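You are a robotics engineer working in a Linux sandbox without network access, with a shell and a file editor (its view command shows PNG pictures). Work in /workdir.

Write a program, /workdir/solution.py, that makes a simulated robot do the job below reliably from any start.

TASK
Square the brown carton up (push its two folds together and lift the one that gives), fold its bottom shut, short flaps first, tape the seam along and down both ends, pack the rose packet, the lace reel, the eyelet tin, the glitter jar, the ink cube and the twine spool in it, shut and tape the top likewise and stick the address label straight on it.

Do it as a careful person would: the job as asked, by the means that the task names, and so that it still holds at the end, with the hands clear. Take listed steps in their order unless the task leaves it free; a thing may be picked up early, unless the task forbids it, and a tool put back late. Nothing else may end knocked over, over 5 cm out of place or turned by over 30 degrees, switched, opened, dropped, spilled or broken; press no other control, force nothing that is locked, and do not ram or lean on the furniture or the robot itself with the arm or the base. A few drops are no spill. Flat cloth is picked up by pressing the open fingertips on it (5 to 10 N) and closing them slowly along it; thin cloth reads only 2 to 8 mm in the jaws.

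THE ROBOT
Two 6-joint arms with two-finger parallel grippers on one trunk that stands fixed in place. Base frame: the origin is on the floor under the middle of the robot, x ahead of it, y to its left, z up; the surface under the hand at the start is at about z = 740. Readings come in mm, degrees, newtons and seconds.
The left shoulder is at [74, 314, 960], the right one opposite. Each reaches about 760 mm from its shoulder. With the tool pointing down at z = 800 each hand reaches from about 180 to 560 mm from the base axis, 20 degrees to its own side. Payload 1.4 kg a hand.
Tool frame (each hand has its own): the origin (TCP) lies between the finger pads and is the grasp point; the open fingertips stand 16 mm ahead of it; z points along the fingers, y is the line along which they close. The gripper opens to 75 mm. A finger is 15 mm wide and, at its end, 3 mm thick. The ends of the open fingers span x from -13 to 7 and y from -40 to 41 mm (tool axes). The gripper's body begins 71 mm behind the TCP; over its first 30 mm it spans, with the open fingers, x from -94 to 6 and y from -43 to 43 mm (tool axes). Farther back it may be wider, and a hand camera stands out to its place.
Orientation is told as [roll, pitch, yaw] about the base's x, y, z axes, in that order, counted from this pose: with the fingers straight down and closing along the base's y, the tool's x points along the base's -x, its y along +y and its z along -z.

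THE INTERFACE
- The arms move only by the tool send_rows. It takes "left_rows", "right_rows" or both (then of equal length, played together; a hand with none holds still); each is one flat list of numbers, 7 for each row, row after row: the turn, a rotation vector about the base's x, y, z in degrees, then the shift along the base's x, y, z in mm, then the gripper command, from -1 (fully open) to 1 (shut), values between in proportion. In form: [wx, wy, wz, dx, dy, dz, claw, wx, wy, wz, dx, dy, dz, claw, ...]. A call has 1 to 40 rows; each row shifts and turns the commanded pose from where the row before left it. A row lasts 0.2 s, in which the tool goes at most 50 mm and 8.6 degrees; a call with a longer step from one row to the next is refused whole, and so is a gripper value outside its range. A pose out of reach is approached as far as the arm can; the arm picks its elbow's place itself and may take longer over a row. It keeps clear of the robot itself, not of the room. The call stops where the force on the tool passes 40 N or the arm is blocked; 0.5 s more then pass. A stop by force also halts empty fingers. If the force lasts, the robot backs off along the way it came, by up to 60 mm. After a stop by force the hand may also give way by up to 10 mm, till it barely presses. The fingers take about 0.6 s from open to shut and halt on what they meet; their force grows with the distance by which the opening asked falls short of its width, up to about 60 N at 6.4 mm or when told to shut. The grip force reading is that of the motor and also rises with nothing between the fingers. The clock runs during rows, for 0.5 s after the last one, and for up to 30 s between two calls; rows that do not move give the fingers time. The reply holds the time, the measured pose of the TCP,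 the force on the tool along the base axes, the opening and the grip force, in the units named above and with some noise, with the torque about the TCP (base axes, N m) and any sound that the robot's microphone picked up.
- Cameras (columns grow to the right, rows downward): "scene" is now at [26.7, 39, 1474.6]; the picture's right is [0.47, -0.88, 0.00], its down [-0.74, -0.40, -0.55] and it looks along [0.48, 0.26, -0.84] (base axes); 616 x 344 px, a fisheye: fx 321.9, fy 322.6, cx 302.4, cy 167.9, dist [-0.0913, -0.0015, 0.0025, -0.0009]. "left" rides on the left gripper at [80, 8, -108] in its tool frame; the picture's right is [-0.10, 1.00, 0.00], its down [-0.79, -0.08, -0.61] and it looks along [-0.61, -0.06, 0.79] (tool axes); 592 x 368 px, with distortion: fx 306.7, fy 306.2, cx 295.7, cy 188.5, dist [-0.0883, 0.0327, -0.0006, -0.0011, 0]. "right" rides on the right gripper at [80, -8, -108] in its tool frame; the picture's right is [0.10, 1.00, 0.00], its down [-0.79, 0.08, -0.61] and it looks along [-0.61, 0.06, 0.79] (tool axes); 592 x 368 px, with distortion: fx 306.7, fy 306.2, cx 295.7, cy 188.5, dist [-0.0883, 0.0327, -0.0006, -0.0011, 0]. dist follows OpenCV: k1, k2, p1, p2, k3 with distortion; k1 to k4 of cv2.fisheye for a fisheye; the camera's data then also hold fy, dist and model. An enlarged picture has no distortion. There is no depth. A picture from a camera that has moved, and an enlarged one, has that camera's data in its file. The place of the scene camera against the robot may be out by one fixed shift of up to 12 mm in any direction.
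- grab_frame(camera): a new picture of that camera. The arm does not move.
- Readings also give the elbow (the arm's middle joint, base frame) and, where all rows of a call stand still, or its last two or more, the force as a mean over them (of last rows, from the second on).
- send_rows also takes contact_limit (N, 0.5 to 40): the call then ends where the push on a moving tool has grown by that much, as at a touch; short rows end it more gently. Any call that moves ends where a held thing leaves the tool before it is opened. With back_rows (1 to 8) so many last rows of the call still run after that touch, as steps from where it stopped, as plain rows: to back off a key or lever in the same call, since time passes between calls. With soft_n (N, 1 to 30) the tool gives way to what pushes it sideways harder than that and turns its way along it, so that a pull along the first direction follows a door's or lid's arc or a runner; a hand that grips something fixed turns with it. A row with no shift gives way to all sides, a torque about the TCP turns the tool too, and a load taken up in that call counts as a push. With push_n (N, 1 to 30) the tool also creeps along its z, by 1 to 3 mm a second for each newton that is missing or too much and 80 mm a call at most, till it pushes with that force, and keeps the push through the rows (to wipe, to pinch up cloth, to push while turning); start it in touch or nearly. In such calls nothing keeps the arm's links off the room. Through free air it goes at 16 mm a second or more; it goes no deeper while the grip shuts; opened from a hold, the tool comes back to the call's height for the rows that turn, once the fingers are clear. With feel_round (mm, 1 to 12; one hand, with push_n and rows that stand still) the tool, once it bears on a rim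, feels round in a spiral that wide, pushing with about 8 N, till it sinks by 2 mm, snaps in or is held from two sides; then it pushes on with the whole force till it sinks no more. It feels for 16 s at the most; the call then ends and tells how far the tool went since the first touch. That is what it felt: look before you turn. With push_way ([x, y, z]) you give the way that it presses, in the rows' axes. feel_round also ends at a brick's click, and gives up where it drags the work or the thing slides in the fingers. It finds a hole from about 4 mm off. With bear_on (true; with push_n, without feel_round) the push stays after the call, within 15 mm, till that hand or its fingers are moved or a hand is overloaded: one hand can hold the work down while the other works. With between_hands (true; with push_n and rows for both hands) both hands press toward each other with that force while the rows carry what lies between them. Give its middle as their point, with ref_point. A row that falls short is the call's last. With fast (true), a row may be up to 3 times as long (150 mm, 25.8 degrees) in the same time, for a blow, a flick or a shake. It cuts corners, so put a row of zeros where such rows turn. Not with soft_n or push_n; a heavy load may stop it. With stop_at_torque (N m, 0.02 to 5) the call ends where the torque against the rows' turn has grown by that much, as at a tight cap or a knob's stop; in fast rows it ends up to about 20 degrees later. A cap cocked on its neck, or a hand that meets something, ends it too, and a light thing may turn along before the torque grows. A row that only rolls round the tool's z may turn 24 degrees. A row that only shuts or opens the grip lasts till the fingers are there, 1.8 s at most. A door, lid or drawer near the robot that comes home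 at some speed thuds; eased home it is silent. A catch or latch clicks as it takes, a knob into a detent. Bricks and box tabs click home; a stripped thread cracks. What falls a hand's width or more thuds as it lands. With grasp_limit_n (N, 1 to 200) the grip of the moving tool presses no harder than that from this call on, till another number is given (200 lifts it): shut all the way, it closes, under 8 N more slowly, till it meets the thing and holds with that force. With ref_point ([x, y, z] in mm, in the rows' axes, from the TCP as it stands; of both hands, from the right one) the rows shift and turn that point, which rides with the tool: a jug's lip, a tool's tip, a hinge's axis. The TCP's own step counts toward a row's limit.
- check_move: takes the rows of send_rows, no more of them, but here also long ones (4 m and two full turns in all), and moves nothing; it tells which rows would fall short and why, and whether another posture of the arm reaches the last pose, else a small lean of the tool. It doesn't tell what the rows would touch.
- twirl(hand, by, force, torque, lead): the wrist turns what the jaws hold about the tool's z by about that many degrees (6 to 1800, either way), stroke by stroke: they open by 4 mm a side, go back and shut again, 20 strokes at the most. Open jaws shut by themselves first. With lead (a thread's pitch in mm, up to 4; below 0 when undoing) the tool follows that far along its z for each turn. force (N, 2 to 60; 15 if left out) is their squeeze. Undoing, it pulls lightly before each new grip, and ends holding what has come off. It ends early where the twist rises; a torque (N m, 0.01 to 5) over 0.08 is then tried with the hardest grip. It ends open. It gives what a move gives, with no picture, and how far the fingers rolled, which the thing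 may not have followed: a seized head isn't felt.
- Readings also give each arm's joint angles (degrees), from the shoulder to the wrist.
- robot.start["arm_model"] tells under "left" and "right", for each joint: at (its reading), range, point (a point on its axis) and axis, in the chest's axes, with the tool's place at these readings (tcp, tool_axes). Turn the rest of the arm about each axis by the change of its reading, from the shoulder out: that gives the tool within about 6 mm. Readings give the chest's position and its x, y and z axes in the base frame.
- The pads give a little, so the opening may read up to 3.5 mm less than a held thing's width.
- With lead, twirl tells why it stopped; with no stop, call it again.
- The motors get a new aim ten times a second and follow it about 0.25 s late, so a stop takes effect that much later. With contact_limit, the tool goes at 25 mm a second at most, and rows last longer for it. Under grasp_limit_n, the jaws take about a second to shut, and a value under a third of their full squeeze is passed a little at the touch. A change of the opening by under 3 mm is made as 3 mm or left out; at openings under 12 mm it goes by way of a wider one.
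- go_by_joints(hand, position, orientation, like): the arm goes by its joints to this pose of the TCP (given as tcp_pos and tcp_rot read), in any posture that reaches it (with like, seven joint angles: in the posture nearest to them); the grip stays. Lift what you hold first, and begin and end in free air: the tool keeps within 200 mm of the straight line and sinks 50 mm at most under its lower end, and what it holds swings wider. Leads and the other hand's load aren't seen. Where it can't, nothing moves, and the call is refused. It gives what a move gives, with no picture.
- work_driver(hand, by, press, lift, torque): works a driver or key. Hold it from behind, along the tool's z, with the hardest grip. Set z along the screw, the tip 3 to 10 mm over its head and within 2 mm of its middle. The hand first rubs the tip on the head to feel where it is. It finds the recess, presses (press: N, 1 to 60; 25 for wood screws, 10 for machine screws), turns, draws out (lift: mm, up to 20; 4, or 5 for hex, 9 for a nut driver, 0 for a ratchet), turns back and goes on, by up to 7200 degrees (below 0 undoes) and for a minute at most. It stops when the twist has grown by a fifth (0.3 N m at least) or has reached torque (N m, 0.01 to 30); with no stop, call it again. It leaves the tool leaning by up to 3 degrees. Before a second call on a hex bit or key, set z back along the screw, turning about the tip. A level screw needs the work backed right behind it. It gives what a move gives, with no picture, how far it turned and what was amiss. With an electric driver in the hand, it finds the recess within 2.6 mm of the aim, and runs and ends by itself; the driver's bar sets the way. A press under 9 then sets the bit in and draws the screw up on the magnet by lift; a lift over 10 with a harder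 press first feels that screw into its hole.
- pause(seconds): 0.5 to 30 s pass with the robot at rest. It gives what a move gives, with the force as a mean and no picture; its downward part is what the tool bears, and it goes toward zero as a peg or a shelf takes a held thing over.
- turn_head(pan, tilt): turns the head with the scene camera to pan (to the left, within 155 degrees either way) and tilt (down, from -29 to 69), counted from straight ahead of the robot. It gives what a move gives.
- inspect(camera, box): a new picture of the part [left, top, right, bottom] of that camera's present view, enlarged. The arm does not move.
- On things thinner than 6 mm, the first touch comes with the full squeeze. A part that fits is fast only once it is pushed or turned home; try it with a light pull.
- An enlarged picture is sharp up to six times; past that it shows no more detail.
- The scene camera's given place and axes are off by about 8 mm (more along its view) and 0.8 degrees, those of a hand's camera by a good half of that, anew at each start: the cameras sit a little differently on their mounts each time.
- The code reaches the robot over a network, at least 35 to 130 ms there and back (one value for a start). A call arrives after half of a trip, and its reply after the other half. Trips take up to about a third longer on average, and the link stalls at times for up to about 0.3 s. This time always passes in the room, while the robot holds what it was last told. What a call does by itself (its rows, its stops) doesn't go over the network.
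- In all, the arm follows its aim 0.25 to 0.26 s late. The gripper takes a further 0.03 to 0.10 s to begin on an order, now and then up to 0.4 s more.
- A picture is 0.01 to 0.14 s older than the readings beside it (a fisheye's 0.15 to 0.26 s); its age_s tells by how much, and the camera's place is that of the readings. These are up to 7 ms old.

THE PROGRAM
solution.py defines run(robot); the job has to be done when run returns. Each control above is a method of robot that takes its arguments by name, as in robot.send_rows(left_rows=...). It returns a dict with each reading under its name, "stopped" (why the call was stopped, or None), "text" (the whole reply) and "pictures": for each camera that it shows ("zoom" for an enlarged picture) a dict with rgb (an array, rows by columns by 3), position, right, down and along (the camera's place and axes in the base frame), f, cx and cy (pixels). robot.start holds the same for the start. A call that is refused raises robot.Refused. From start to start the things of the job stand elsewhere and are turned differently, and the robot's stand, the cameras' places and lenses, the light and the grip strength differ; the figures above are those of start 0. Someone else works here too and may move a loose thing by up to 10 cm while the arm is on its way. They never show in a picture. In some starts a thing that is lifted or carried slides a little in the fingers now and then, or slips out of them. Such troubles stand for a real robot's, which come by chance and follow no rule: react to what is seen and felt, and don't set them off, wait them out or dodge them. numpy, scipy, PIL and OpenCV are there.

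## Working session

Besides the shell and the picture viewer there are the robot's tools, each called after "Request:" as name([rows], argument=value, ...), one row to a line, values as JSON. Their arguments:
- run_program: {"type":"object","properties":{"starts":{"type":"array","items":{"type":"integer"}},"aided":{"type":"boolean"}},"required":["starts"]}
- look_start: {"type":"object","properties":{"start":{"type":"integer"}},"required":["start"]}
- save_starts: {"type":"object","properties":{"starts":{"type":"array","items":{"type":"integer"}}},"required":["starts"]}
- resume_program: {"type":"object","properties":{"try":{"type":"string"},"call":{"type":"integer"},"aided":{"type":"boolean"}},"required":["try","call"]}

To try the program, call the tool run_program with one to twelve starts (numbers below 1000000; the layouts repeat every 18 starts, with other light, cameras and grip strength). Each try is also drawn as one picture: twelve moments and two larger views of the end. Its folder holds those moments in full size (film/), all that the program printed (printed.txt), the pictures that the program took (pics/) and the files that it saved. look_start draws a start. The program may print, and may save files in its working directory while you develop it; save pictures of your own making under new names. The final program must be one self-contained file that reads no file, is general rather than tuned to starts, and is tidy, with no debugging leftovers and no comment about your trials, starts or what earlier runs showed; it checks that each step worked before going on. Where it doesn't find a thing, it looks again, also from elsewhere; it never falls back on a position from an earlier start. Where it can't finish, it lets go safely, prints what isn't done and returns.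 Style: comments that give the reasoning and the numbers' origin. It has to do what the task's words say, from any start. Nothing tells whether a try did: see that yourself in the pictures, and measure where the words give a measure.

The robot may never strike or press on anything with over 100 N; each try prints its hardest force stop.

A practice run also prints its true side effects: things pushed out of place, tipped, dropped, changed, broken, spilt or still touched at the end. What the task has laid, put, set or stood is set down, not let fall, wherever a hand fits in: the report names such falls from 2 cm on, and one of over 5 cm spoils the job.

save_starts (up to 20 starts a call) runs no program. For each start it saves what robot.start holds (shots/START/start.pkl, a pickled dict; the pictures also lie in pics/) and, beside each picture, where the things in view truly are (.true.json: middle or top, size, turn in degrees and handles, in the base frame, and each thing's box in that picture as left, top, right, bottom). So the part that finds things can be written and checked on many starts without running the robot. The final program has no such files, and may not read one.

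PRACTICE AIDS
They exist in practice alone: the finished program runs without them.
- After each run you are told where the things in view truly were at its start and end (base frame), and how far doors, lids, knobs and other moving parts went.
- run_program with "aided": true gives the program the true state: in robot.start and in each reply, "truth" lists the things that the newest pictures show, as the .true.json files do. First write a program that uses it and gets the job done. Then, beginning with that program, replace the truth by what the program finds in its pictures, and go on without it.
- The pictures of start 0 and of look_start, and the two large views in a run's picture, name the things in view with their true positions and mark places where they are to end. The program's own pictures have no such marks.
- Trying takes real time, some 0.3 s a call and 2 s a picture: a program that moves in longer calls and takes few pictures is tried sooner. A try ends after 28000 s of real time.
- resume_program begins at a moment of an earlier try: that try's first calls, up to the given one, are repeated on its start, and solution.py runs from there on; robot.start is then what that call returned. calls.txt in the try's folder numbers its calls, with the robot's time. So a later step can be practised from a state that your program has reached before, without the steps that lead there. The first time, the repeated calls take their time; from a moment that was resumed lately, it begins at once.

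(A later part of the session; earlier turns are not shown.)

View /tmp/a.png

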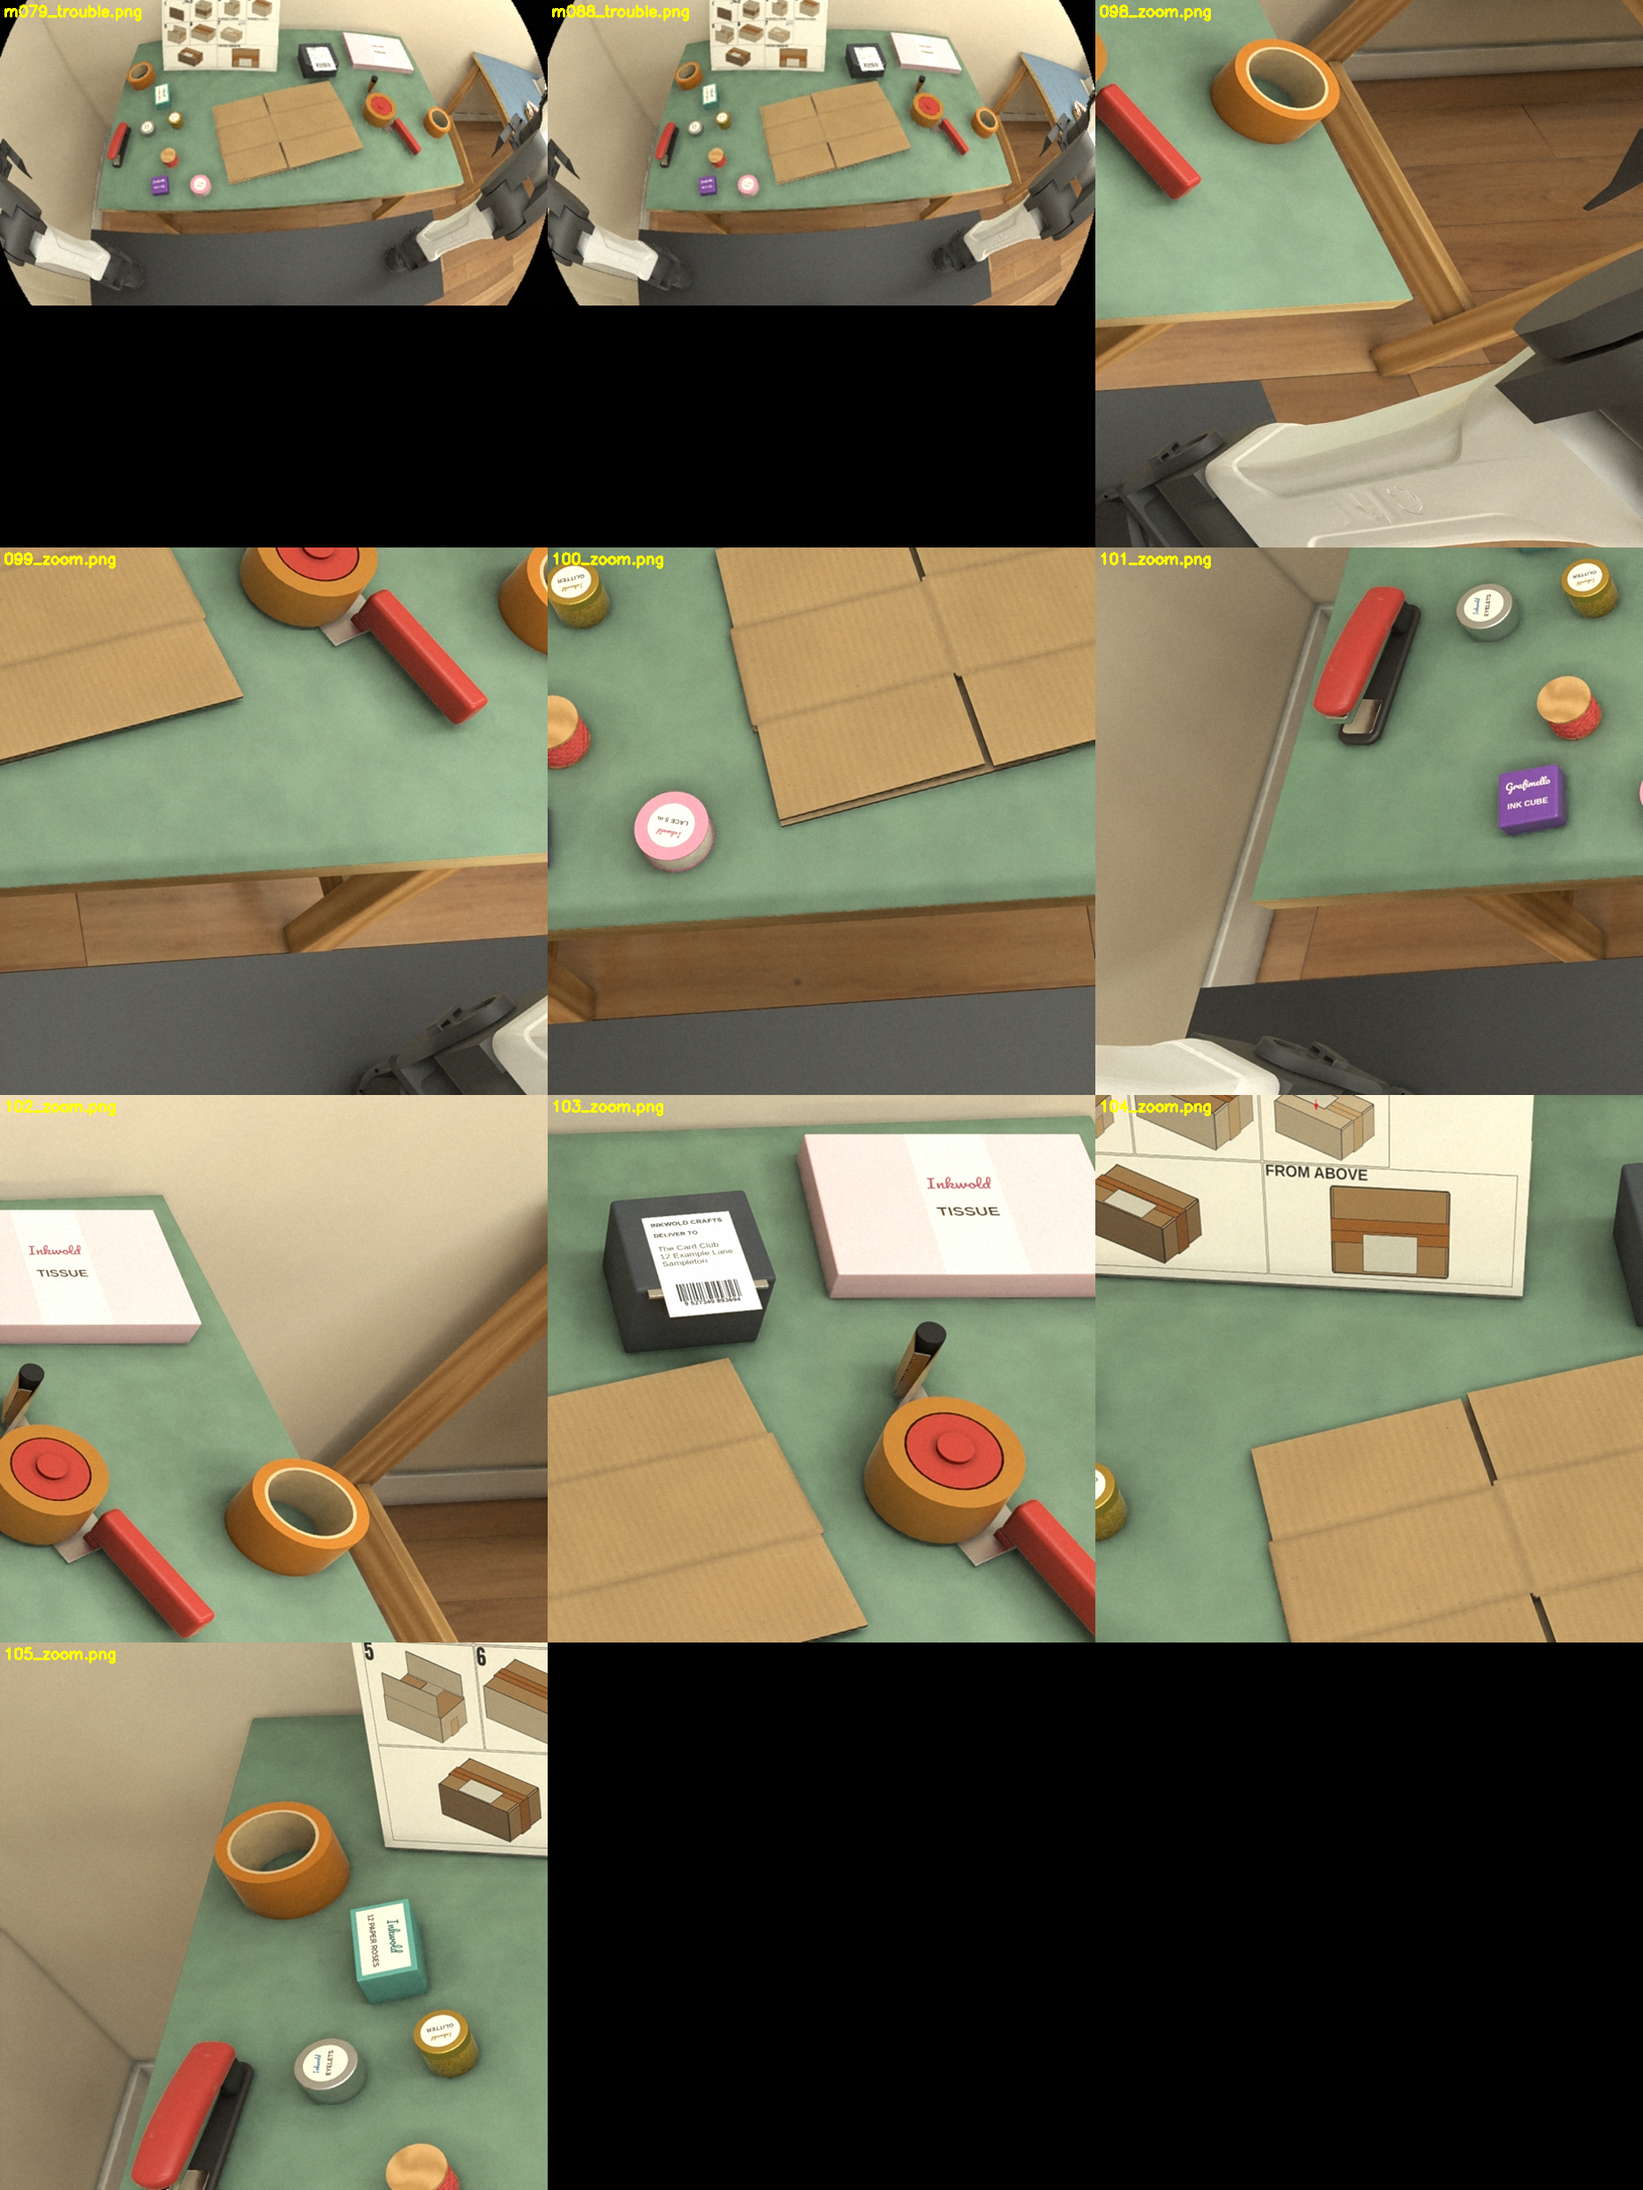

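```bash
cd /workdir; cat src/04_view.py; sed -n 1,135p src/06_eyes.py
```

```text
# ------------------------------------------------------------------------------- pictures

def sample(image, pixels):
    flat = np.clip(pixels.reshape(-1, 2), -9999, 9999).astype(np.float32)
    padded = np.resize(flat, (1 + len(flat) // 1000, 1000, 2))       # remap wants a small grid
    values = cv2.remap(image, padded, None, cv2.INTER_LINEAR, borderMode=cv2.BORDER_REPLICATE)
    return values.reshape(-1, *image.shape[2:])[:len(flat)].reshape(pixels.shape[:-1] + image.shape[2:])


def hue(rgb):
    """Logarithms of red to green and of green to blue, which shade leaves alone, and of green."""
    logs = np.log(rgb.astype(np.float32) + 4)
    return np.concatenate([logs[..., :2] - logs[..., 1:], logs[..., 1:2]], -1)


def fit(residuals, values, spreads, scale, start=None, rounds=3):
    """Robust Gauss-Newton.  Values are drawn to `start` (or zero) as their spreads allow."""
    start = np.zeros(len(values)) if start is None else start
    for _ in range(rounds):
        r = residuals(values)
        slopes = np.array([(residuals(values + 1e-3 * nudge) - r) / 1e-3
                           for nudge in np.diag(spreads)]).T
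        weights = 1 / (1 + (r / scale)**2)**2 / scale**2
        values = values - spreads * np.linalg.solve(
            slopes.T @ (slopes * weights[:, None]) + np.eye(len(values)),
            slopes.T @ (weights * r) + (values - start) / spreads)
    return values


class View:
    """A picture with its camera's lens and pose (axes: right, down, along)."""

    def __init__(self, picture):
        self.rgb = np.asarray(picture["rgb"])
        self.position = vec(*picture["position"])
        u, _, v = np.linalg.svd(np.c_[picture["right"], picture["down"], picture["along"]])
        self.axes = u @ v
        self.focal = vec(picture["f"], picture.get("fy", picture["f"]))
        self.middle = vec(picture["cx"], picture["cy"])
        self.fisheye = picture.get("model") == "fisheye"
        self.bends = np.array(picture.get("dist", [0] * 5), float)
        self.size = vec(*self.rgb.shape[1::-1])

    def moved(self, rotation, shift):
        """The same picture after the camera's pose has been put through a rigid motion."""
        view = copy.copy(self)
        view.position, view.axes = rotation @ self.position + shift, rotation @ self.axes
        return view

    def nudged(self, values):
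        """The same picture with the camera shifted, and turned where it stands."""
        view = copy.copy(self)
        view.position, view.axes = self.position + values[:3], spin(values[3:]) @ self.axes
        return view

    def pixels(self, points):
        local = (points - self.position) @ self.axes
        depth = np.maximum(local[..., 2], 0.4 * norm(local))   # keeps far-out points off the picture
        x, y, k = local[..., 0] / depth, local[..., 1] / depth, self.bends
        r2 = x * x + y * y
        if self.fisheye:
            t = np.arctan(np.sqrt(r2))
            gain = t * np.polyval([k[3], k[2], k[1], k[0], 1], t * t) / (np.sqrt(r2) + 1e-12)
            x, y = x * gain, y * gain
        else:
            gain = np.polyval([k[4], k[1], k[0], 1], r2)
            x, y = (x * gain + 2 * k[2] * x * y + k[3] * (r2 + 2 * x * x),
                    y * gain + 2 * k[3] * x * y + k[2] * (r2 + 2 * y * y))
        return np.stack([x, y], -1) * self.focal + self.middle

    def rays(self, pixels):
        points = ((np.asarray(pixels, float) - self.middle) / self.focal).reshape(-1, 1, 2)
        if self.fisheye:
            points = cv2.fisheye.undistortPoints(points, np.eye(3), self.bends)
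        elif self.bends.any():
            points = cv2.undistortPointsIter(points, np.eye(3), self.bends, None, None, (3, 20, 1e-7))
        return unit(np.c_[points.reshape(-1, 2), np.ones(len(points))] @ self.axes.T)

    def shows(self, points, border=5):
        pixels = self.pixels(points)
        ahead = unit(points - self.position) @ self.axes[:, 2] > 0.45
        return ahead & ((pixels > border) & (pixels < self.size - 1 - border)).all(-1)


# -------------------------------------------------------------------------------- cameras

HEAD = dict(pan=-4, tilt=60)          # the fisheye then takes in the whole table
CARTON_TINT = vec(0.39, 0.17)         # of the board, less that of the table in the same picture
TIP_CORNERS = vec((5.7, -39.6, 0), (5.7, 39.6, 0))     # of the open fingers, on the camera's side


def flat_outline(eye=vec(0, 0, 5000)):
    """Points (u, v, z) round the flat carton as seen from `eye`, and their outward normals."""
    fold = WIDTH - LENGTH / 2                           # where the two upper walls meet
    far, long, short = LENGTH / 2 + WIDTH, LONG_WALL / 2 + FLAP, SHORT_WALL / 2 + FLAP
    low, high = TABLE + 2 * BOARD, TABLE + 13.5         # the layers gape by 2 degrees
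    left, right = -LENGTH / 2 + FLAP_SLIT, far - FLAP_SLIT
    lines = [((-LENGTH / 2, -42, low), (-LENGTH / 2, 42, low), -EX), ((far, -45, high), (far, 45, high), EX)]
    for s in (-1, 1):
        lines += [((fold + 8, s * long, high), (right - 5, s * long, high), s * EY),
                  ((right, s * 58, high), (right, s * (long - 5), high), EX),
                  ((left, s * 55, low), (left, s * (short - 5), low), -EX),
                  ((left, s * short, low), (fold - 8, s * short, high), s * EY)]
    points, normals = [], []
    for a, b, normal in lines:
        for point in np.linspace(a, b, int(norm(vec(*a) - b) / 8))[1:]:
            # On the left half the long flap below sticks out, unless the short one hides it.
            below = vec(point[0], normal[1] * long, TABLE + BOARD)
            spread = [(p - eye) @ normal / (eye[2] - p[2]) for p in (point, below)]
            points.append(below if normal[1] and point[0] < fold and spread[1] > spread[0] else point)
            normals.append(normal)
    return np.array(points), np.array(normals)


def outline_misses(view, place, edges):
    """Pixels by which the model's outline misses the edges that were found."""
    outline, found, across = edges
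    return ((view.pixels(place.centre + outline @ place.axes.T) - found) * across).sum(1)


def across_edges(view, points, tangents, normals):
    """Where model edge points fall in a picture, and the outward direction there."""
    pixels = view.pixels(points)
    along = unit(view.pixels(points + tangents) - pixels + 1e-9)
    across = along[:, ::-1] * vec(-1, 1)
    outward = ((view.pixels(points + normals) - pixels) * across).sum(1)
    return pixels, across * np.where(outward < 0, -1, 1)[:, None]


def profiles(image, pixels, across, steps):
    """The image along short lines across edges, each the mean of three such lines."""
    lines = pixels[:, None] + steps[:, None] * across[:, None]
    along = (across[:, ::-1] * vec(-1, 1))[:, None]
    return sum(sample(image, lines + k * along) for k in (-1.5, 0, 1.5)) / 3


def steepest(slopes, steps, reach):
    """Offset and height of the highest peak of each row, favouring those near the middle."""
    best = np.clip(np.argmax(slopes * np.exp(-(steps / reach)**2 / 2), 1), 1, len(steps) - 2)
    a, b, c = (slopes[np.arange(len(best)), best + k] for k in (-1, 0, 1))
    part = np.clip((a - c) / (2 * np.minimum(a - 2 * b + c, -1e-6)), -1, 1)
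    return steps[best] + part * (steps[1] - steps[0]), b


class Cameras:
    """Takes pictures and puts them in their true places; finds those places to begin with."""

    def __init__(self, rig):
        self.rig = rig
        self.errors = {name: np.zeros(6) for name in ("scene", "left", "right")}   # shift, turn
        self.table_hues = {}
        self.latest = {}              # each camera's last whole picture, for aiming zooms

    def take(self, arm=None, around=None):
        """A picture from the scene camera or a hand's, enlarged round some points if given."""
        name, robot = arm.name if arm else "scene", self.rig.robot
        if around is None or arm or name not in self.latest:
            self.latest[name] = self.register(robot.grab_frame(camera=name)["pictures"][name], arm)
        whole = self.corrected(self.latest[name])
        if around is None:
            return whole
        pixels = whole.pixels(np.array(around))
        low = np.clip(pixels.min(0), 0, whole.size - 30)
        high = np.clip(pixels.max(0), low + 29, whole.size - 1)
        box = [int(side) for side in (*low, *high)]
        return self.corrected(self.register(robot.inspect(camera=name, box=box)["pictures"]["zoom"], arm))

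    def register(self, picture, arm):
        view = View(picture)
        view.camera, view.arm = arm.name if arm else "scene", arm
        view.as_read = view.position, view.axes
        if arm:
            view.reading, view.load = arm.reading, arm.load
            view.tool = arm.chain(arm.reading, as_read=True)[:2]
        return view

    def corrected(self, view):
        view, error = copy.copy(view), self.errors[view.camera]
        position, axes = view.as_read
        if view.arm is None:
            view.position, view.axes = position + error[:3], spin(error[3:]) @ axes
        else:
            arm, (read_tip, read_axes) = view.arm, view.tool
            tip, tool = arm.chain(view.reading + arm.error(view.load))[:2]
            view.position = tip + tool @ (read_axes.T @ (position - read_tip) + error[:3])
            view.axes = tool @ spin(error[3:]) @ read_axes.T @ axes
        return view

    def learn_table(self, views, points):
        """The table is the greenest thing that many of these points on it show."""
        hues = np.concatenate([hue(sample(view.rgb, view.pixels(points[view.shows(points)]))) for view in views])
        self.table_hues[views[0].camera] = np.median(hues[hues[:, 0] < np.percentile(hues[:, 0], 25) + 0.06], 0)

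    def hues(self, view, rgb):
        """Hues in which the table is zero, so that a camera's colour cast and gain drop out."""
        return hue(rgb) - self.table_hues[view.camera]

    def is_table(self, view, rgb):
        return norm(self.hues(view, rgb)[..., :2]) < 0.12

    def is_board(self, view, rgb):
        return norm(self.hues(view, rgb)[..., :2] - CARTON_TINT) < 0.2

    def plan_view(self, view, xs, ys, z=TABLE):
        """The picture laid out on a level plane: rows follow xs, columns ys."""
        points = grid(xs, ys, [z])[:, :, 0]
        return sample(view.rgb, view.pixels(points)) * view.shows(points, 1)[..., None]

    def find_flat_carton(self):
        """Slides and turns a rectangle over the board-coloured part of the table."""
        view = self.take()
        xs, ys = np.arange(0, 900, 4.0), np.arange(-800, 700, 4.0)
        if "scene" not in self.table_hues:
            spots = grid(np.arange(300, 620, 10), np.arange(-500, 360, 10), [TABLE])
            self.learn_table([view], spots.reshape(-1, 3))
        board = self.is_board(view, self.plan_view(view, xs, ys, TABLE + 8))
        cells = grid(np.arange(-280, 281, 4), np.arange(-280, 281, 4))
```

```bash
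cd /workdir; wc -l src/*.py; cat src/01_head.py src/02_arm.py src/03_rig.py
```

```text
   131 src/01_head.py
   206 src/02_arm.py
   235 src/03_rig.py
    84 src/04_view.py
    83 src/05_carton.py
   268 src/06_eyes.py
   238 src/07_things.py
    99 src/08_setup.py
   226 src/09_handling.py
   282 src/10_flat.py
   181 src/11_fold.py
   228 src/12_tape.py
   203 src/13_pack.py
    72 src/14_label.py
    42 src/15_job.py
  2578 total
"""Erects a flat carton, tapes its bottom, packs six things, tapes its top and labels it.

Units are mm, degrees and newtons, in the robot's base frame.  The program has four layers:
the arms (kinematics and an error model), the rig (moves, with collision checks), the eyes
(models fitted to pictures, which also calibrate arms and cameras) and the job's steps.
"""
import contextlib
import copy
import functools
import itertools

import cv2
import numpy as np
from scipy.ndimage import gaussian_filter1d
from scipy.spatial.transform import Rotation

EX, EY, EZ = np.eye(3)
ZERO = np.zeros(3)
TABLE = 740.0


class Trouble(Exception):
    """A step did not work out; the message says what was seen or felt."""


# ------------------------------------------------------------------------------- geometry

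def vec(*values):
    return np.array(values, float)


def norm(v):
    return np.linalg.norm(v, axis=-1)


def unit(v):
    return v / norm(v)[..., None]


def spin(turn_vector):
    """Rotation matrix (or matrices) for a rotation vector in degrees."""
    return Rotation.from_rotvec(np.radians(turn_vector)).as_matrix()


def turn(axis, degrees):
    return spin(np.multiply.outer(degrees, axis))


def turn_between(start, end):
    """Rotation vector, in degrees, that takes one set of axes to another."""
    return np.degrees(Rotation.from_matrix(end @ start.T).as_rotvec())


def sin(degrees):
    return np.sin(np.radians(degrees))


def cos(degrees):
    return np.cos(np.radians(degrees))


def heading(yaw):
    return vec(cos(yaw), sin(yaw), 0)


def yaw_of(v):
    return float(np.degrees(np.arctan2(v[1], v[0])))


def wrap(degrees, period=360):
    return (degrees + period / 2) % period - period / 2


def at_height(point, z):
    return vec(point[0], point[1], z)


def grid(*ticks):
    return np.stack(np.meshgrid(*ticks, indexing="ij"), -1).astype(float)


def tool_axes(along, camera_side):
    """Tool axes with the fingers along one direction and the camera toward another."""
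    z = unit(along)
    x = unit(camera_side - (camera_side @ z) * z)
    return np.c_[x, np.cross(z, x), z]


def leaning(toward, lean, camera_side=None):
    """Fingers that point down and, by `lean`, toward a level direction; camera underneath."""
    along = toward * sin(lean) - EZ * cos(lean)
    return tool_axes(along, -toward if camera_side is None else camera_side)


class Place:
    """A frame on the table: u along a thing, v to the left of that, z the height as it is."""

    def __init__(self, centre, yaw):
        self.centre, self.yaw = at_height(centre, 0), float(yaw)
        self.u, self.v = heading(yaw), heading(yaw + 90)
        self.axes = np.c_[self.u, self.v, EZ]

    def __call__(self, u, v, z):
        return self.centre + self.axes @ vec(u, v, z)

    def moved(self, values):
        """Shifted by x and y, and turned."""
        return Place(self.centre + at_height(values, 0), self.yaw + values[2])

    def off(self, other):
        """Distance and turn to another place."""
        return norm(other.centre - self.centre), abs(wrap(other.yaw - self.yaw))


class Block:
    """A box in space: something to keep clear of, or a plate of the carton."""

    def __init__(self, centre, axes, half):
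        self.centre, self.axes, self.half = centre, axes, np.asarray(half, float)

    def distance(self, points):
        beyond = np.abs((points - self.centre) @ self.axes) - self.half
        return norm(np.maximum(beyond, 0)) + np.minimum(beyond.max(-1), 0)

    def entry(self, origin, rays):
        """How far along each ray from `origin` the box begins; infinite for a miss."""
        start = (origin - self.centre) @ self.axes
        slope = 1 / (rays @ self.axes + 1e-12)
        a, b = (-self.half - start) * slope, (self.half - start) * slope
        near, far = np.minimum(a, b).max(-1), np.maximum(a, b).min(-1)
        return np.where((near <= far) & (near > 0), near, np.inf)


# ----------------------------------------------------------------------------------- arms

# The left arm as robot.start["arm_model"] gives it, at the joint angles REFERENCE: a point
# on each joint's axis, then the middle between the fingertips.  The right arm mirrors it.
REFERENCE = vec(0, 0, 90, 0, 90, 0)
JOINT_POINTS = vec((60, 300, 919), (80, 300, 960), (80, 300, 1224), (325, 300, 1284),
                   (399, 300, 1284), (434, 300, 1284), (581.3, 300, 1240))
TOOL_AT_REFERENCE = vec((0, 0, 1), (0, 1, 0), (-1, 0, 0))
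LOWEST, HIGHEST = vec(-148, -88, 2, -88, 2, -118), vec(173, 118, 175, 88, 178, 118)
TIP_AHEAD = 16.0                      # of the TCP; all aims here are for the fingertips
FULL_OPEN = 75.0
PARKED = vec(-65, 0, 85, 80, 90, 0)   # swung outward, off the scene camera's view of the work

# Degrees per N m.  GIVE is how far a joint's reading yields to a load (measured by pressing
# on the table); SAG is the bending beyond the reading, a first guess for the calibration.
GIVE = vec(0.1, 0.1, 0.15, 2.6, 3.8, 5.0)
SAG = vec(0.04, 0.04, 0.05, 0.3, 0.5, 0.4)
PLAY = vec(0, 0, 0, 0.17, 0.17, 0)    # degrees that the wrist's gears shift when a load turns over
LINK_MASSES = (1.47, 0.98, 0.47, 0.4, 0.8)     # kg, upper arm to gripper


class Aim:
    """Where a hand is to rest, and the force and torque that it exerts there."""

    def __init__(self, tip, axes, force=ZERO, torque=ZERO):
        self.tip, self.axes, self.force, self.torque = tip, axes, force, torque

    def pushing(self, force, point=None):
        """The same aim with one more force, exerted at `point` or else at the tips."""
        lever = ZERO if point is None else (point - self.tip) / 1000
        return Aim(self.tip, self.axes, self.force + force, self.torque + np.cross(lever, force))

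    def shifted(self, shift):
        return Aim(self.tip + shift, self.axes, self.force, self.torque)

    def back(self, distance):
        return Aim(self.tip - distance * self.axes[:, 2], self.axes)

    def slack(self):
        return Aim(self.tip, self.axes)

    def toward(self, other, share):
        def mix(a, b):
            return a + share * (b - a)
        axes = spin(share * turn_between(self.axes, other.axes)) @ self.axes
        return Aim(mix(self.tip, other.tip), axes, mix(self.force, other.force),
                   mix(self.torque, other.torque))


def finger_offset(axes, which):
    """From the middle between the open fingertips to the tip on the tool's +y or -y side."""
    return axes @ vec(-3, 39 * which, 0)


def finger_aim(point, axes, which):
    return Aim(point - finger_offset(axes, which), axes)


class Arm:
    """One arm.  True joint angles are the readings plus offsets plus bending under load."""

    def __init__(self, name, side):
        self.name, self.side = name, side
        self.points = JOINT_POINTS * vec(1, side, 1)
        self.pivots = vec((0, 0, -side), EY, EY, EY, (0, 0, side), (-side, 0, 0))
        self.offsets, self.sag = np.zeros(6), SAG.copy()
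        self.trunk = np.eye(3), ZERO  # turn and shift from the robot's own frame to the true one
        self.reading = None           # joint angles as last read
        self.told = None              # TCP and axes as last commanded
        self.aim = None
        self.trim = np.zeros(6)       # added to commands against joint friction
        self.jaws = FULL_OPEN         # opening asked for
        self.width = FULL_OPEN        # opening as read
        self.release()

    def take(self, balls, put_back=None):
        """Notes what the hand carries, as balls (tool x, y, z and radius), and how to be rid of it."""
        self.cargo, self.put_back = balls, put_back

    def release(self):
        self.take(np.zeros((0, 4)))

    def chain(self, joints, as_read=False):
        """Fingertip, tool axes, joint points and joint axes, for one posture or many."""
        joints = np.asarray(joints) - REFERENCE
        turned, shift = (np.eye(3), ZERO) if as_read else self.trunk
        axes = np.broadcast_to(turned, joints.shape[:-1] + (3, 3))
        point = np.broadcast_to(turned @ self.points[0] + shift, joints.shape[:-1] + (3,))
        points, pivots = [], []
        for i in range(6):
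            points.append(point)
            pivots.append(axes @ self.pivots[i])
            axes = axes @ turn(self.pivots[i], joints[..., i])
            point = point + axes @ (self.points[i + 1] - self.points[i])
        return point, axes @ TOOL_AT_REFERENCE, np.stack(points, -2), np.stack(pivots, -2)

    def solve(self, tip, axes, as_read=False):
        """Joint angles for a pose, and the degrees left to the nearest limit of reach."""
        if not as_read:
            tip, axes = (tip - self.trunk[1]) @ self.trunk[0], self.trunk[0].T @ axes
        wrist = tip - axes @ vec(44, 0, 182.3) - at_height(self.points[0], 960)
        swing = yaw_of(wrist)
        along = turn(EZ, -swing) @ axes[:, 2]
        sideways = np.degrees(np.arcsin(np.clip(along[1], -1, 1)))
        dip = (np.degrees(np.arctan2(-along[2], along[0])) + 90) % 360 - 90
        out, up = np.hypot(*wrist[:2]) - 20 - 74 * cos(dip), wrist[2] + 74 * sin(dip)
        upper, fore = 264.0, np.hypot(245, 60)
        bend = np.arccos(np.clip((out**2 + up**2 - upper**2 - fore**2) / (2 * upper * fore), -1, 1))
        shoulder = np.degrees(np.arctan2(out, up)
                              - np.arctan2(fore * np.sin(bend), upper + fore * np.cos(bend)))
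        elbow = np.degrees(bend + np.arctan2(60, 245))
        rest = (turn(EZ, swing) @ turn(EY, dip) @ turn(EZ, sideways)).T @ axes @ TOOL_AT_REFERENCE.T
        roll = np.degrees(np.arctan2(rest[2, 1], rest[1, 1]))
        joints = vec(-self.side * swing, shoulder, elbow, dip - shoulder - elbow + 90,
                     90 + self.side * sideways, -self.side * roll)
        stretch_left = (upper + fore - np.hypot(out, up)) / 2
        return joints, min((joints - LOWEST).min(), (HIGHEST - joints).min(), stretch_left)

    def torques(self, joints, aim=None):
        """Joint torques (N m) from the arm's own weight, and from what the hand exerts."""
        tip, axes, points, pivots = self.chain(joints)
        middles = [(points[i] + points[i + 1]) / 2 for i in (1, 2, 3)]
        middles += [0.3 * points[4] + 0.7 * points[5], tip - axes @ vec(35, 0, 116)]
        weight = np.zeros((6, 3))
        for i, (mass, middle) in enumerate(zip(LINK_MASSES, middles)):
            weight[:i + 2] += np.cross(middle - points[:i + 2], -9.81 * mass * EZ) / 1000
        exerted = ZERO if aim is None else np.cross(tip - points, aim.force) / 1000 + aim.torque
        return (pivots * weight).sum(1), (pivots * exerted).sum(1)

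    def error(self, load):
        """True joint angles less their readings, under these torques."""
        return self.offsets + self.sag * load + PLAY * np.tanh(load / 0.1)

    def command(self, joints, aim):
        """What to ask of the soft joints so that they truly rest at `joints` under a load."""
        weight, exerted = self.torques(joints, aim)
        return joints - self.error(weight - exerted) + GIVE * exerted + self.trim

    @property
    def load(self):
        return np.subtract(*self.torques(self.reading, self.aim))

    @property
    def joints(self):
        return self.reading + self.error(self.load)

    @property
    def pose(self):
        return Aim(*self.chain(self.joints)[:2])

    @property
    def lag(self):
        """How far the fingertips stand from their aim."""
        return self.pose.tip - self.aim.tip

    def compliance(self):
        """Millimetres that the fingertips yield to a newton, as a matrix."""
        tip, _, points, pivots = self.chain(self.joints)
        levers = np.cross(pivots, tip - points)
        return levers.T @ (levers * np.radians(GIVE)[:, None]) / 1000

    def balls(self, joints, width=None):
        """Centres and radii of balls that cover the arm from the elbow on, with its cargo."""
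        tip, axes, points, pivots = self.chain(joints)
        half = (self.width if width is None else width) / 2
        hand = [(80, 8 * self.side, -124, 22), (35, 0, -124, 16), (-44, 0, -122, 38)]
        for s in (-1, 1):
            hand += [(-5, s * (half + 2), -8, 10), (-14, s * (half + 7), -35, 20),
                     (-18, s * (half + 8), -65, 23), (-62, s * (half + 8), -68, 23),
                     (-18, s * 22, -88, 25), (-70, s * 22, -88, 25)]
        hand = np.r_[vec(*hand), self.cargo]
        elbow, wrist = points[..., 2:3, :], points[..., 3:4, :]
        forearm = elbow + vec(0, 0.35, 0.7)[:, None] * (wrist - elbow)
        motor = points[..., 4:5, :] + 72 * self.side * pivots[..., 4:5, :]     # the fifth joint's juts out
        in_hand = tip[..., None, :] + hand[:, :3] @ np.swapaxes(axes, -1, -2)
        return (np.concatenate([forearm, points[..., 3:, :], motor, in_hand], -2),
                np.r_[52, 48, 46, 42, 32, 38, 38, hand[:, 3]])

    def body_gap(self, joints):
        """Room to the robot's own base plate, mast and shoulders, as check_move reckons it."""
        tip, axes, points, _ = self.chain(joints, as_read=True)
        hand = vec((-44, 0, -126), (80, 8 * self.side, -124), (-90, 0, -76), (0, 0, 0),
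                   (-44, 43, -86), (-44, -43, -86))
        centres = np.concatenate([points[..., 2:4, :].mean(-2, keepdims=True), points[..., 3:, :],
                                  tip[..., None, :] + hand @ np.swapaxes(axes, -1, -2)], -2)
        x, y, z = np.moveaxis(centres, -1, 0)
        plate = (np.hypot(np.maximum(x - 174, 0), np.maximum(z - 853, 0))
                 + np.minimum(np.maximum(x - 174, z - 853), 0))
        mast = np.hypot(x + 35, y) - 32
        shoulder = np.hypot(np.hypot(x - 60, np.abs(y) - 300), np.maximum(z - 980, 0)) - np.where(y * self.side > 0, 66, 110)
        radii = vec(49, 33, 19, 37, 35, 16, 13, 18, 28, 28)
        return (np.minimum(np.minimum(plate, mast), shoulder) - radii).min(-1)

    def room(self, *aims):
        """The least that any of the aims leaves to a joint's limit (degrees) or the body (mm)."""
        least = np.inf
        for aim in aims:
            joints, margin = self.solve(aim.tip, aim.axes)
            if margin > 0:
                asked = self.command(joints, aim) - self.trim
                margin = min(margin, (asked - LOWEST).min(), (HIGHEST - asked).min(),
                             self.body_gap(asked) - 5)
            least = min(least, margin)
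        return least


# ---------------------------------------------------------------------------------- moves

ROW_SHIFT, ROW_TURN = 45.0, 8.0       # just inside what one row of send_rows may do
CLUTTER = TABLE + 80                  # nothing that lies on the table is taller than this


def read_pose(reply, arm):
    turned = Rotation.from_euler("xyz", reply[arm.name + "_tcp_rot"], degrees=True)
    return vec(*reply[arm.name + "_tcp_pos"]), turned.as_matrix() * vec(-1, 1, -1)


class Rig:
    """Moves the two arms to aims in the true frame, and keeps track of what they were told."""

    def __init__(self, robot):
        self.robot = robot
        self.left, self.right = self.arms = Arm("left", 1), Arm("right", -1)
        self.obstacles = {}           # name: list of Blocks that travel keeps clear of
        self.terrain = None
        self.sounds = []
        self.read(robot.start)
        for arm in self.arms:
            self.forget_aim(arm)

    def read(self, reply):
        """Takes in a reply.  Joint angles come from the TCP's pose, which is read more finely."""
        for arm in self.arms:
            point, axes = read_pose(reply, arm)
            arm.reading = arm.solve(point + TIP_AHEAD * axes[:, 2], axes, as_read=True)[0]
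            arm.width = reply[arm.name + "_gripper_width"]
        self.sounds += [line for line in reply.get("text", "").splitlines() if "heard" in line]
        self.reply = reply
        return reply

    def forget_aim(self, arm, told=None):
        """After a stop the robot goes on from where the hand is, and so must we."""
        arm.told = told or read_pose(self.reply, arm)
        arm.aim, arm.trim = None, np.zeros(6)
        arm.aim = arm.pose

    def heard(self, word):
        return sum(line.count(word) for line in self.sounds)

    def send(self, commands, **options):
        """Plays joint commands, one a row, for one arm or both; False if the robot stopped."""
        poses = {}
        for arm, joints in commands.items():
            tips, axes = arm.chain(np.array(joints), as_read=True)[:2]
            poses[arm] = [arm.told] + list(zip(tips - TIP_AHEAD * axes[..., 2], axes))
        rows = {arm: [] for arm in commands}
        for i in range(len(joints)):
            steps = {arm: np.r_[turn_between(p[i][1], p[i + 1][1]), p[i + 1][0] - p[i][0]]
                     for arm, p in poses.items()}
            parts = 1 + int(max(max(norm(s[:3]) / ROW_TURN, norm(s[3:]) / ROW_SHIFT)
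                                for s in steps.values()))
            for arm, step in steps.items():
                rows[arm] += [np.r_[step / parts, 1 - 2 * arm.jaws / FULL_OPEN]] * parts
        for first in range(0, len(rows[arm]), 40):
            lists = {arm.name + "_rows": np.round(r[first:first + 40], 4).ravel().tolist()
                     for arm, r in rows.items()}
            reply = self.read(self.robot.send_rows(**lists, **options))
            if reply["stopped"] or "out of reach" in reply["text"]:
                for arm in commands:
                    self.forget_aim(arm)
                return False
        for arm in commands:
            arm.told = poses[arm][-1]
        return True

    def follow(self, paths, step=10, rest=0, may_stop=False, **options):
        """Takes hands in straight lines through lists of aims, in time with each other."""
        commands = {arm: [] for arm in paths}
        for i in range(max(map(len, paths.values()))):
            legs = {arm: (([arm.aim] + path)[min(i, len(path))], path[min(i, len(path) - 1)])
                    for arm, path in paths.items()}
            count = 1 + int(max(max(norm(b.tip - a.tip), 3 * norm(turn_between(a.axes, b.axes)),
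                                    2 * norm(b.force - a.force)) for a, b in legs.values()) / step)
            for arm, (start, end) in legs.items():
                for k in range(1, count + 1):
                    aim = start.toward(end, k / count)
                    joints, margin = arm.solve(aim.tip, aim.axes)
                    if margin < -1:
                        raise Trouble(f"the {arm.name} hand cannot reach {aim.tip.round()}")
                    commands[arm].append(np.clip(arm.command(joints, aim), LOWEST + 0.5, HIGHEST - 0.5))
        for arm, path in paths.items():
            arm.aim = path[-1]
            commands[arm] += commands[arm][-1:] * rest
        arrived = self.send(commands, **options)
        if not arrived and not may_stop:
            raise Trouble(f"a move was cut short ({self.reply['stopped'] or 'out of reach'})")
        return arrived

    def move(self, arm, *aims, **options):
        return self.follow({arm: list(aims)}, **options)

    def shift(self, arm, shift, **options):
        return self.move(arm, arm.aim.shifted(shift), **options)

    def settle(self, *arms, within=0.7):
        """Joint friction leaves a free hand a few mm off its aim: nudge the joints until not."""
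        for _ in range(4):
            off = [arm for arm in arms if norm(arm.lag) > within]
            if not off:
                return
            for arm in off:
                missing = arm.solve(arm.aim.tip, arm.aim.axes)[0] - arm.joints
                arm.trim = np.clip(arm.trim + 0.8 * missing, -3, 3)
            self.follow({arm: [arm.aim] for arm in off})

    def bear(self, arm, aim, force):
        """Presses on a surface that should lie at an aim; tells how far off it was met.

        The wrist is soft in one way only, so a hand that is told to go into a surface presses
        far harder than meant.  Hence it touches lightly first and takes that place for its aim.
        """
        self.move(arm, aim.shifted(2 * unit(force)).pushing(3 * unit(force)), step=3, rest=1)
        self.move(arm, Aim(arm.pose.tip, aim.axes).pushing(force), step=6, rest=1)
        return arm.aim.tip - aim.tip

    def lift_off(self, arm, shift):
        """Takes the force off a hand where it stands, so that it drags nothing along, and leaves."""
        here = Aim(arm.pose.tip, arm.aim.axes)
        self.move(arm, here, here.shifted(6 * unit(shift)), step=4)
        self.move(arm, here.shifted(shift), step=25)

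    def back_off(self, arm):
        """Leaves whatever a hand is touching: back along its fingers and up, as far as it reaches."""
        here = arm.pose
        if np.abs(arm.joints - PARKED).max() > 5:
            way = [here.back(back).shifted(up * EZ) for back, up in ((0, 0), (25, 5), (50, 15), (75, 40), (75, 80))]
            way = list(itertools.takewhile(lambda aim: arm.room(aim) > 0, way))
            if way:
                self.move(arm, *way, may_stop=True)

    def push_home(self, arm, most, within=2):
        """A hand that slides a load stays behind its aim: adds level force, up to `most`, till it is there."""
        for _ in range(5):
            if norm(arm.lag[:2]) < within or norm(arm.aim.force[:2]) > most:
                return
            missing = at_height(np.linalg.solve(arm.compliance()[:2, :2], -arm.lag[:2]), 0)
            self.move(arm, arm.aim.pushing(missing * min(1, 3 / norm(missing))), rest=1)

    def grip(self, arm, opening, force=200):
        """Sets the jaws and waits for them; returns the opening as read."""
        arm.jaws = opening
        self.move(arm, arm.aim, rest=5, grasp_limit_n=force)
        return arm.width

    def wait(self, seconds):
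        self.read(self.robot.pause(seconds=seconds))

    def gaps(self, arm, joints, width=None, floor=CLUTTER, ignore=()):
        """Room between an arm, in one posture or many, and each thing that it must not touch."""
        centres, radii = arm.balls(joints, width)
        other = self.right if arm is self.left else self.left
        others, other_radii = other.balls(other.joints)
        rooms = [(norm(centres[..., None, :] - others) - other_radii).min(-1), centres[..., 2] - floor]
        if self.terrain:
            rooms.append(self.terrain.distance(centres))
        rooms += [np.min([block.distance(centres) for block in blocks], 0)
                  for name, blocks in self.obstacles.items() if blocks and name not in ignore]
        return np.stack([(room - radii).min(-1) for room in rooms] + [arm.body_gap(joints)], -1)

    def gap(self, *args, **options):
        return self.gaps(*args, **options).min(-1)

    def route(self, arm, start, end, width):
        """A free path in joint space: trees grow from both ends till they meet, then corners are cut."""
        def apart(a, b):
            return norm((a - b) * (1, 1, 1, 0.5, 0.5, 0.3))

        def passable(a, b):
            # An end of the path may lie close to the work; the margin grows away from it.
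            postures = np.linspace(a, b, 3 + int(apart(a, b) / 2.5))
            allowed = [rooms + apart(postures, e)[:, None] / 3 - 1 for e, rooms in ends]
            return (self.gaps(arm, postures, width) > np.minimum(np.minimum(*allowed), 12)).all()

        def nearest(paths, posture):
            return paths[np.argmin(apart(np.array([path[-1] for path in paths]), posture))]

        ends = [(e, self.gaps(arm, e, width)) for e in (start, end)]
        if passable(start, end):
            return [start, end]
        random, trees = np.random.default_rng(0), ([[start]], [[end]])
        for i in range(3000):
            own, other = trees[i % 2], trees[1 - i % 2]
            target = start + random.random() * (end - start) + random.normal(size=6) * random.uniform(3, 45)
            target = np.clip(target, LOWEST + 6, HIGHEST - 6)
            path = nearest(own, target)
            way = path[-1] + (target - path[-1]) * min(1, random.uniform(5, 30) / apart(target, path[-1]))
            if passable(path[-1], way):
                own.append(path + [way])
                if passable(way, nearest(other, way)[-1]):
                    corners = (own[-1] + nearest(other, way)[::-1])[::-1 if i % 2 else 1]
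                    break
        else:
            raise Trouble(f"the {arm.name} arm finds no free way")
        for _ in range(40):
            i = random.integers(1, max(len(corners) - 1, 2))
            if len(corners) > 2 and passable(corners[i - 1], corners[i + 1]):
                del corners[i]
            elif len(corners) > 2:
                way = corners[i] + random.uniform(0.1, 0.5) * (corners[i + random.choice((-1, 1))] - corners[i])
                if passable(corners[i - 1], way) and passable(way, corners[i + 1]):
                    corners[i] = way
        return corners

    def travel(self, arm, aim, opening=None):
        """Swings an arm through free air to an aim, setting the jaws on the way."""
        end, margin = arm.solve(aim.tip, aim.axes)
        if margin < 0:
            raise Trouble(f"the {arm.name} hand cannot reach {aim.tip.round()}")
        start, before = arm.joints, arm.aim
        corners = self.route(arm, start, end, max(arm.width, opening or 0))
        postures = []
        for a, b in zip(corners, corners[1:]):
            tips, axes = arm.chain(np.linspace(a, b, 9))[:2]
            swing = max(norm(turn_between(axes[i], axes[i + 1])) for i in range(8))
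            count = 1 + int(8 * max(norm(np.diff(tips, axis=0)).max() / 38, swing / 7))
            postures += list(np.linspace(a, b, count + 1)[1:])
        arm.jaws = arm.jaws if opening is None else opening
        arm.aim, arm.trim = aim, np.zeros(6)
        commands = [np.clip(arm.command(joints, before.toward(aim, (i + 1) / len(postures))),
                            LOWEST + 0.5, HIGHEST - 0.5) for i, joints in enumerate(postures)]
        if not self.send({arm: commands + commands[-1:] * 2}):
            raise Trouble(f"the {arm.name} arm was stopped on its way")

    def park(self, *arms):
        for arm in arms or self.arms:
            if norm(arm.aim.force) > 2 and not len(arm.cargo):      # it is pressing on something
                self.back_off(arm)
            if np.abs(arm.joints - PARKED).max() > 5:
                self.travel(arm, Aim(*arm.chain(PARKED)[:2]))
```

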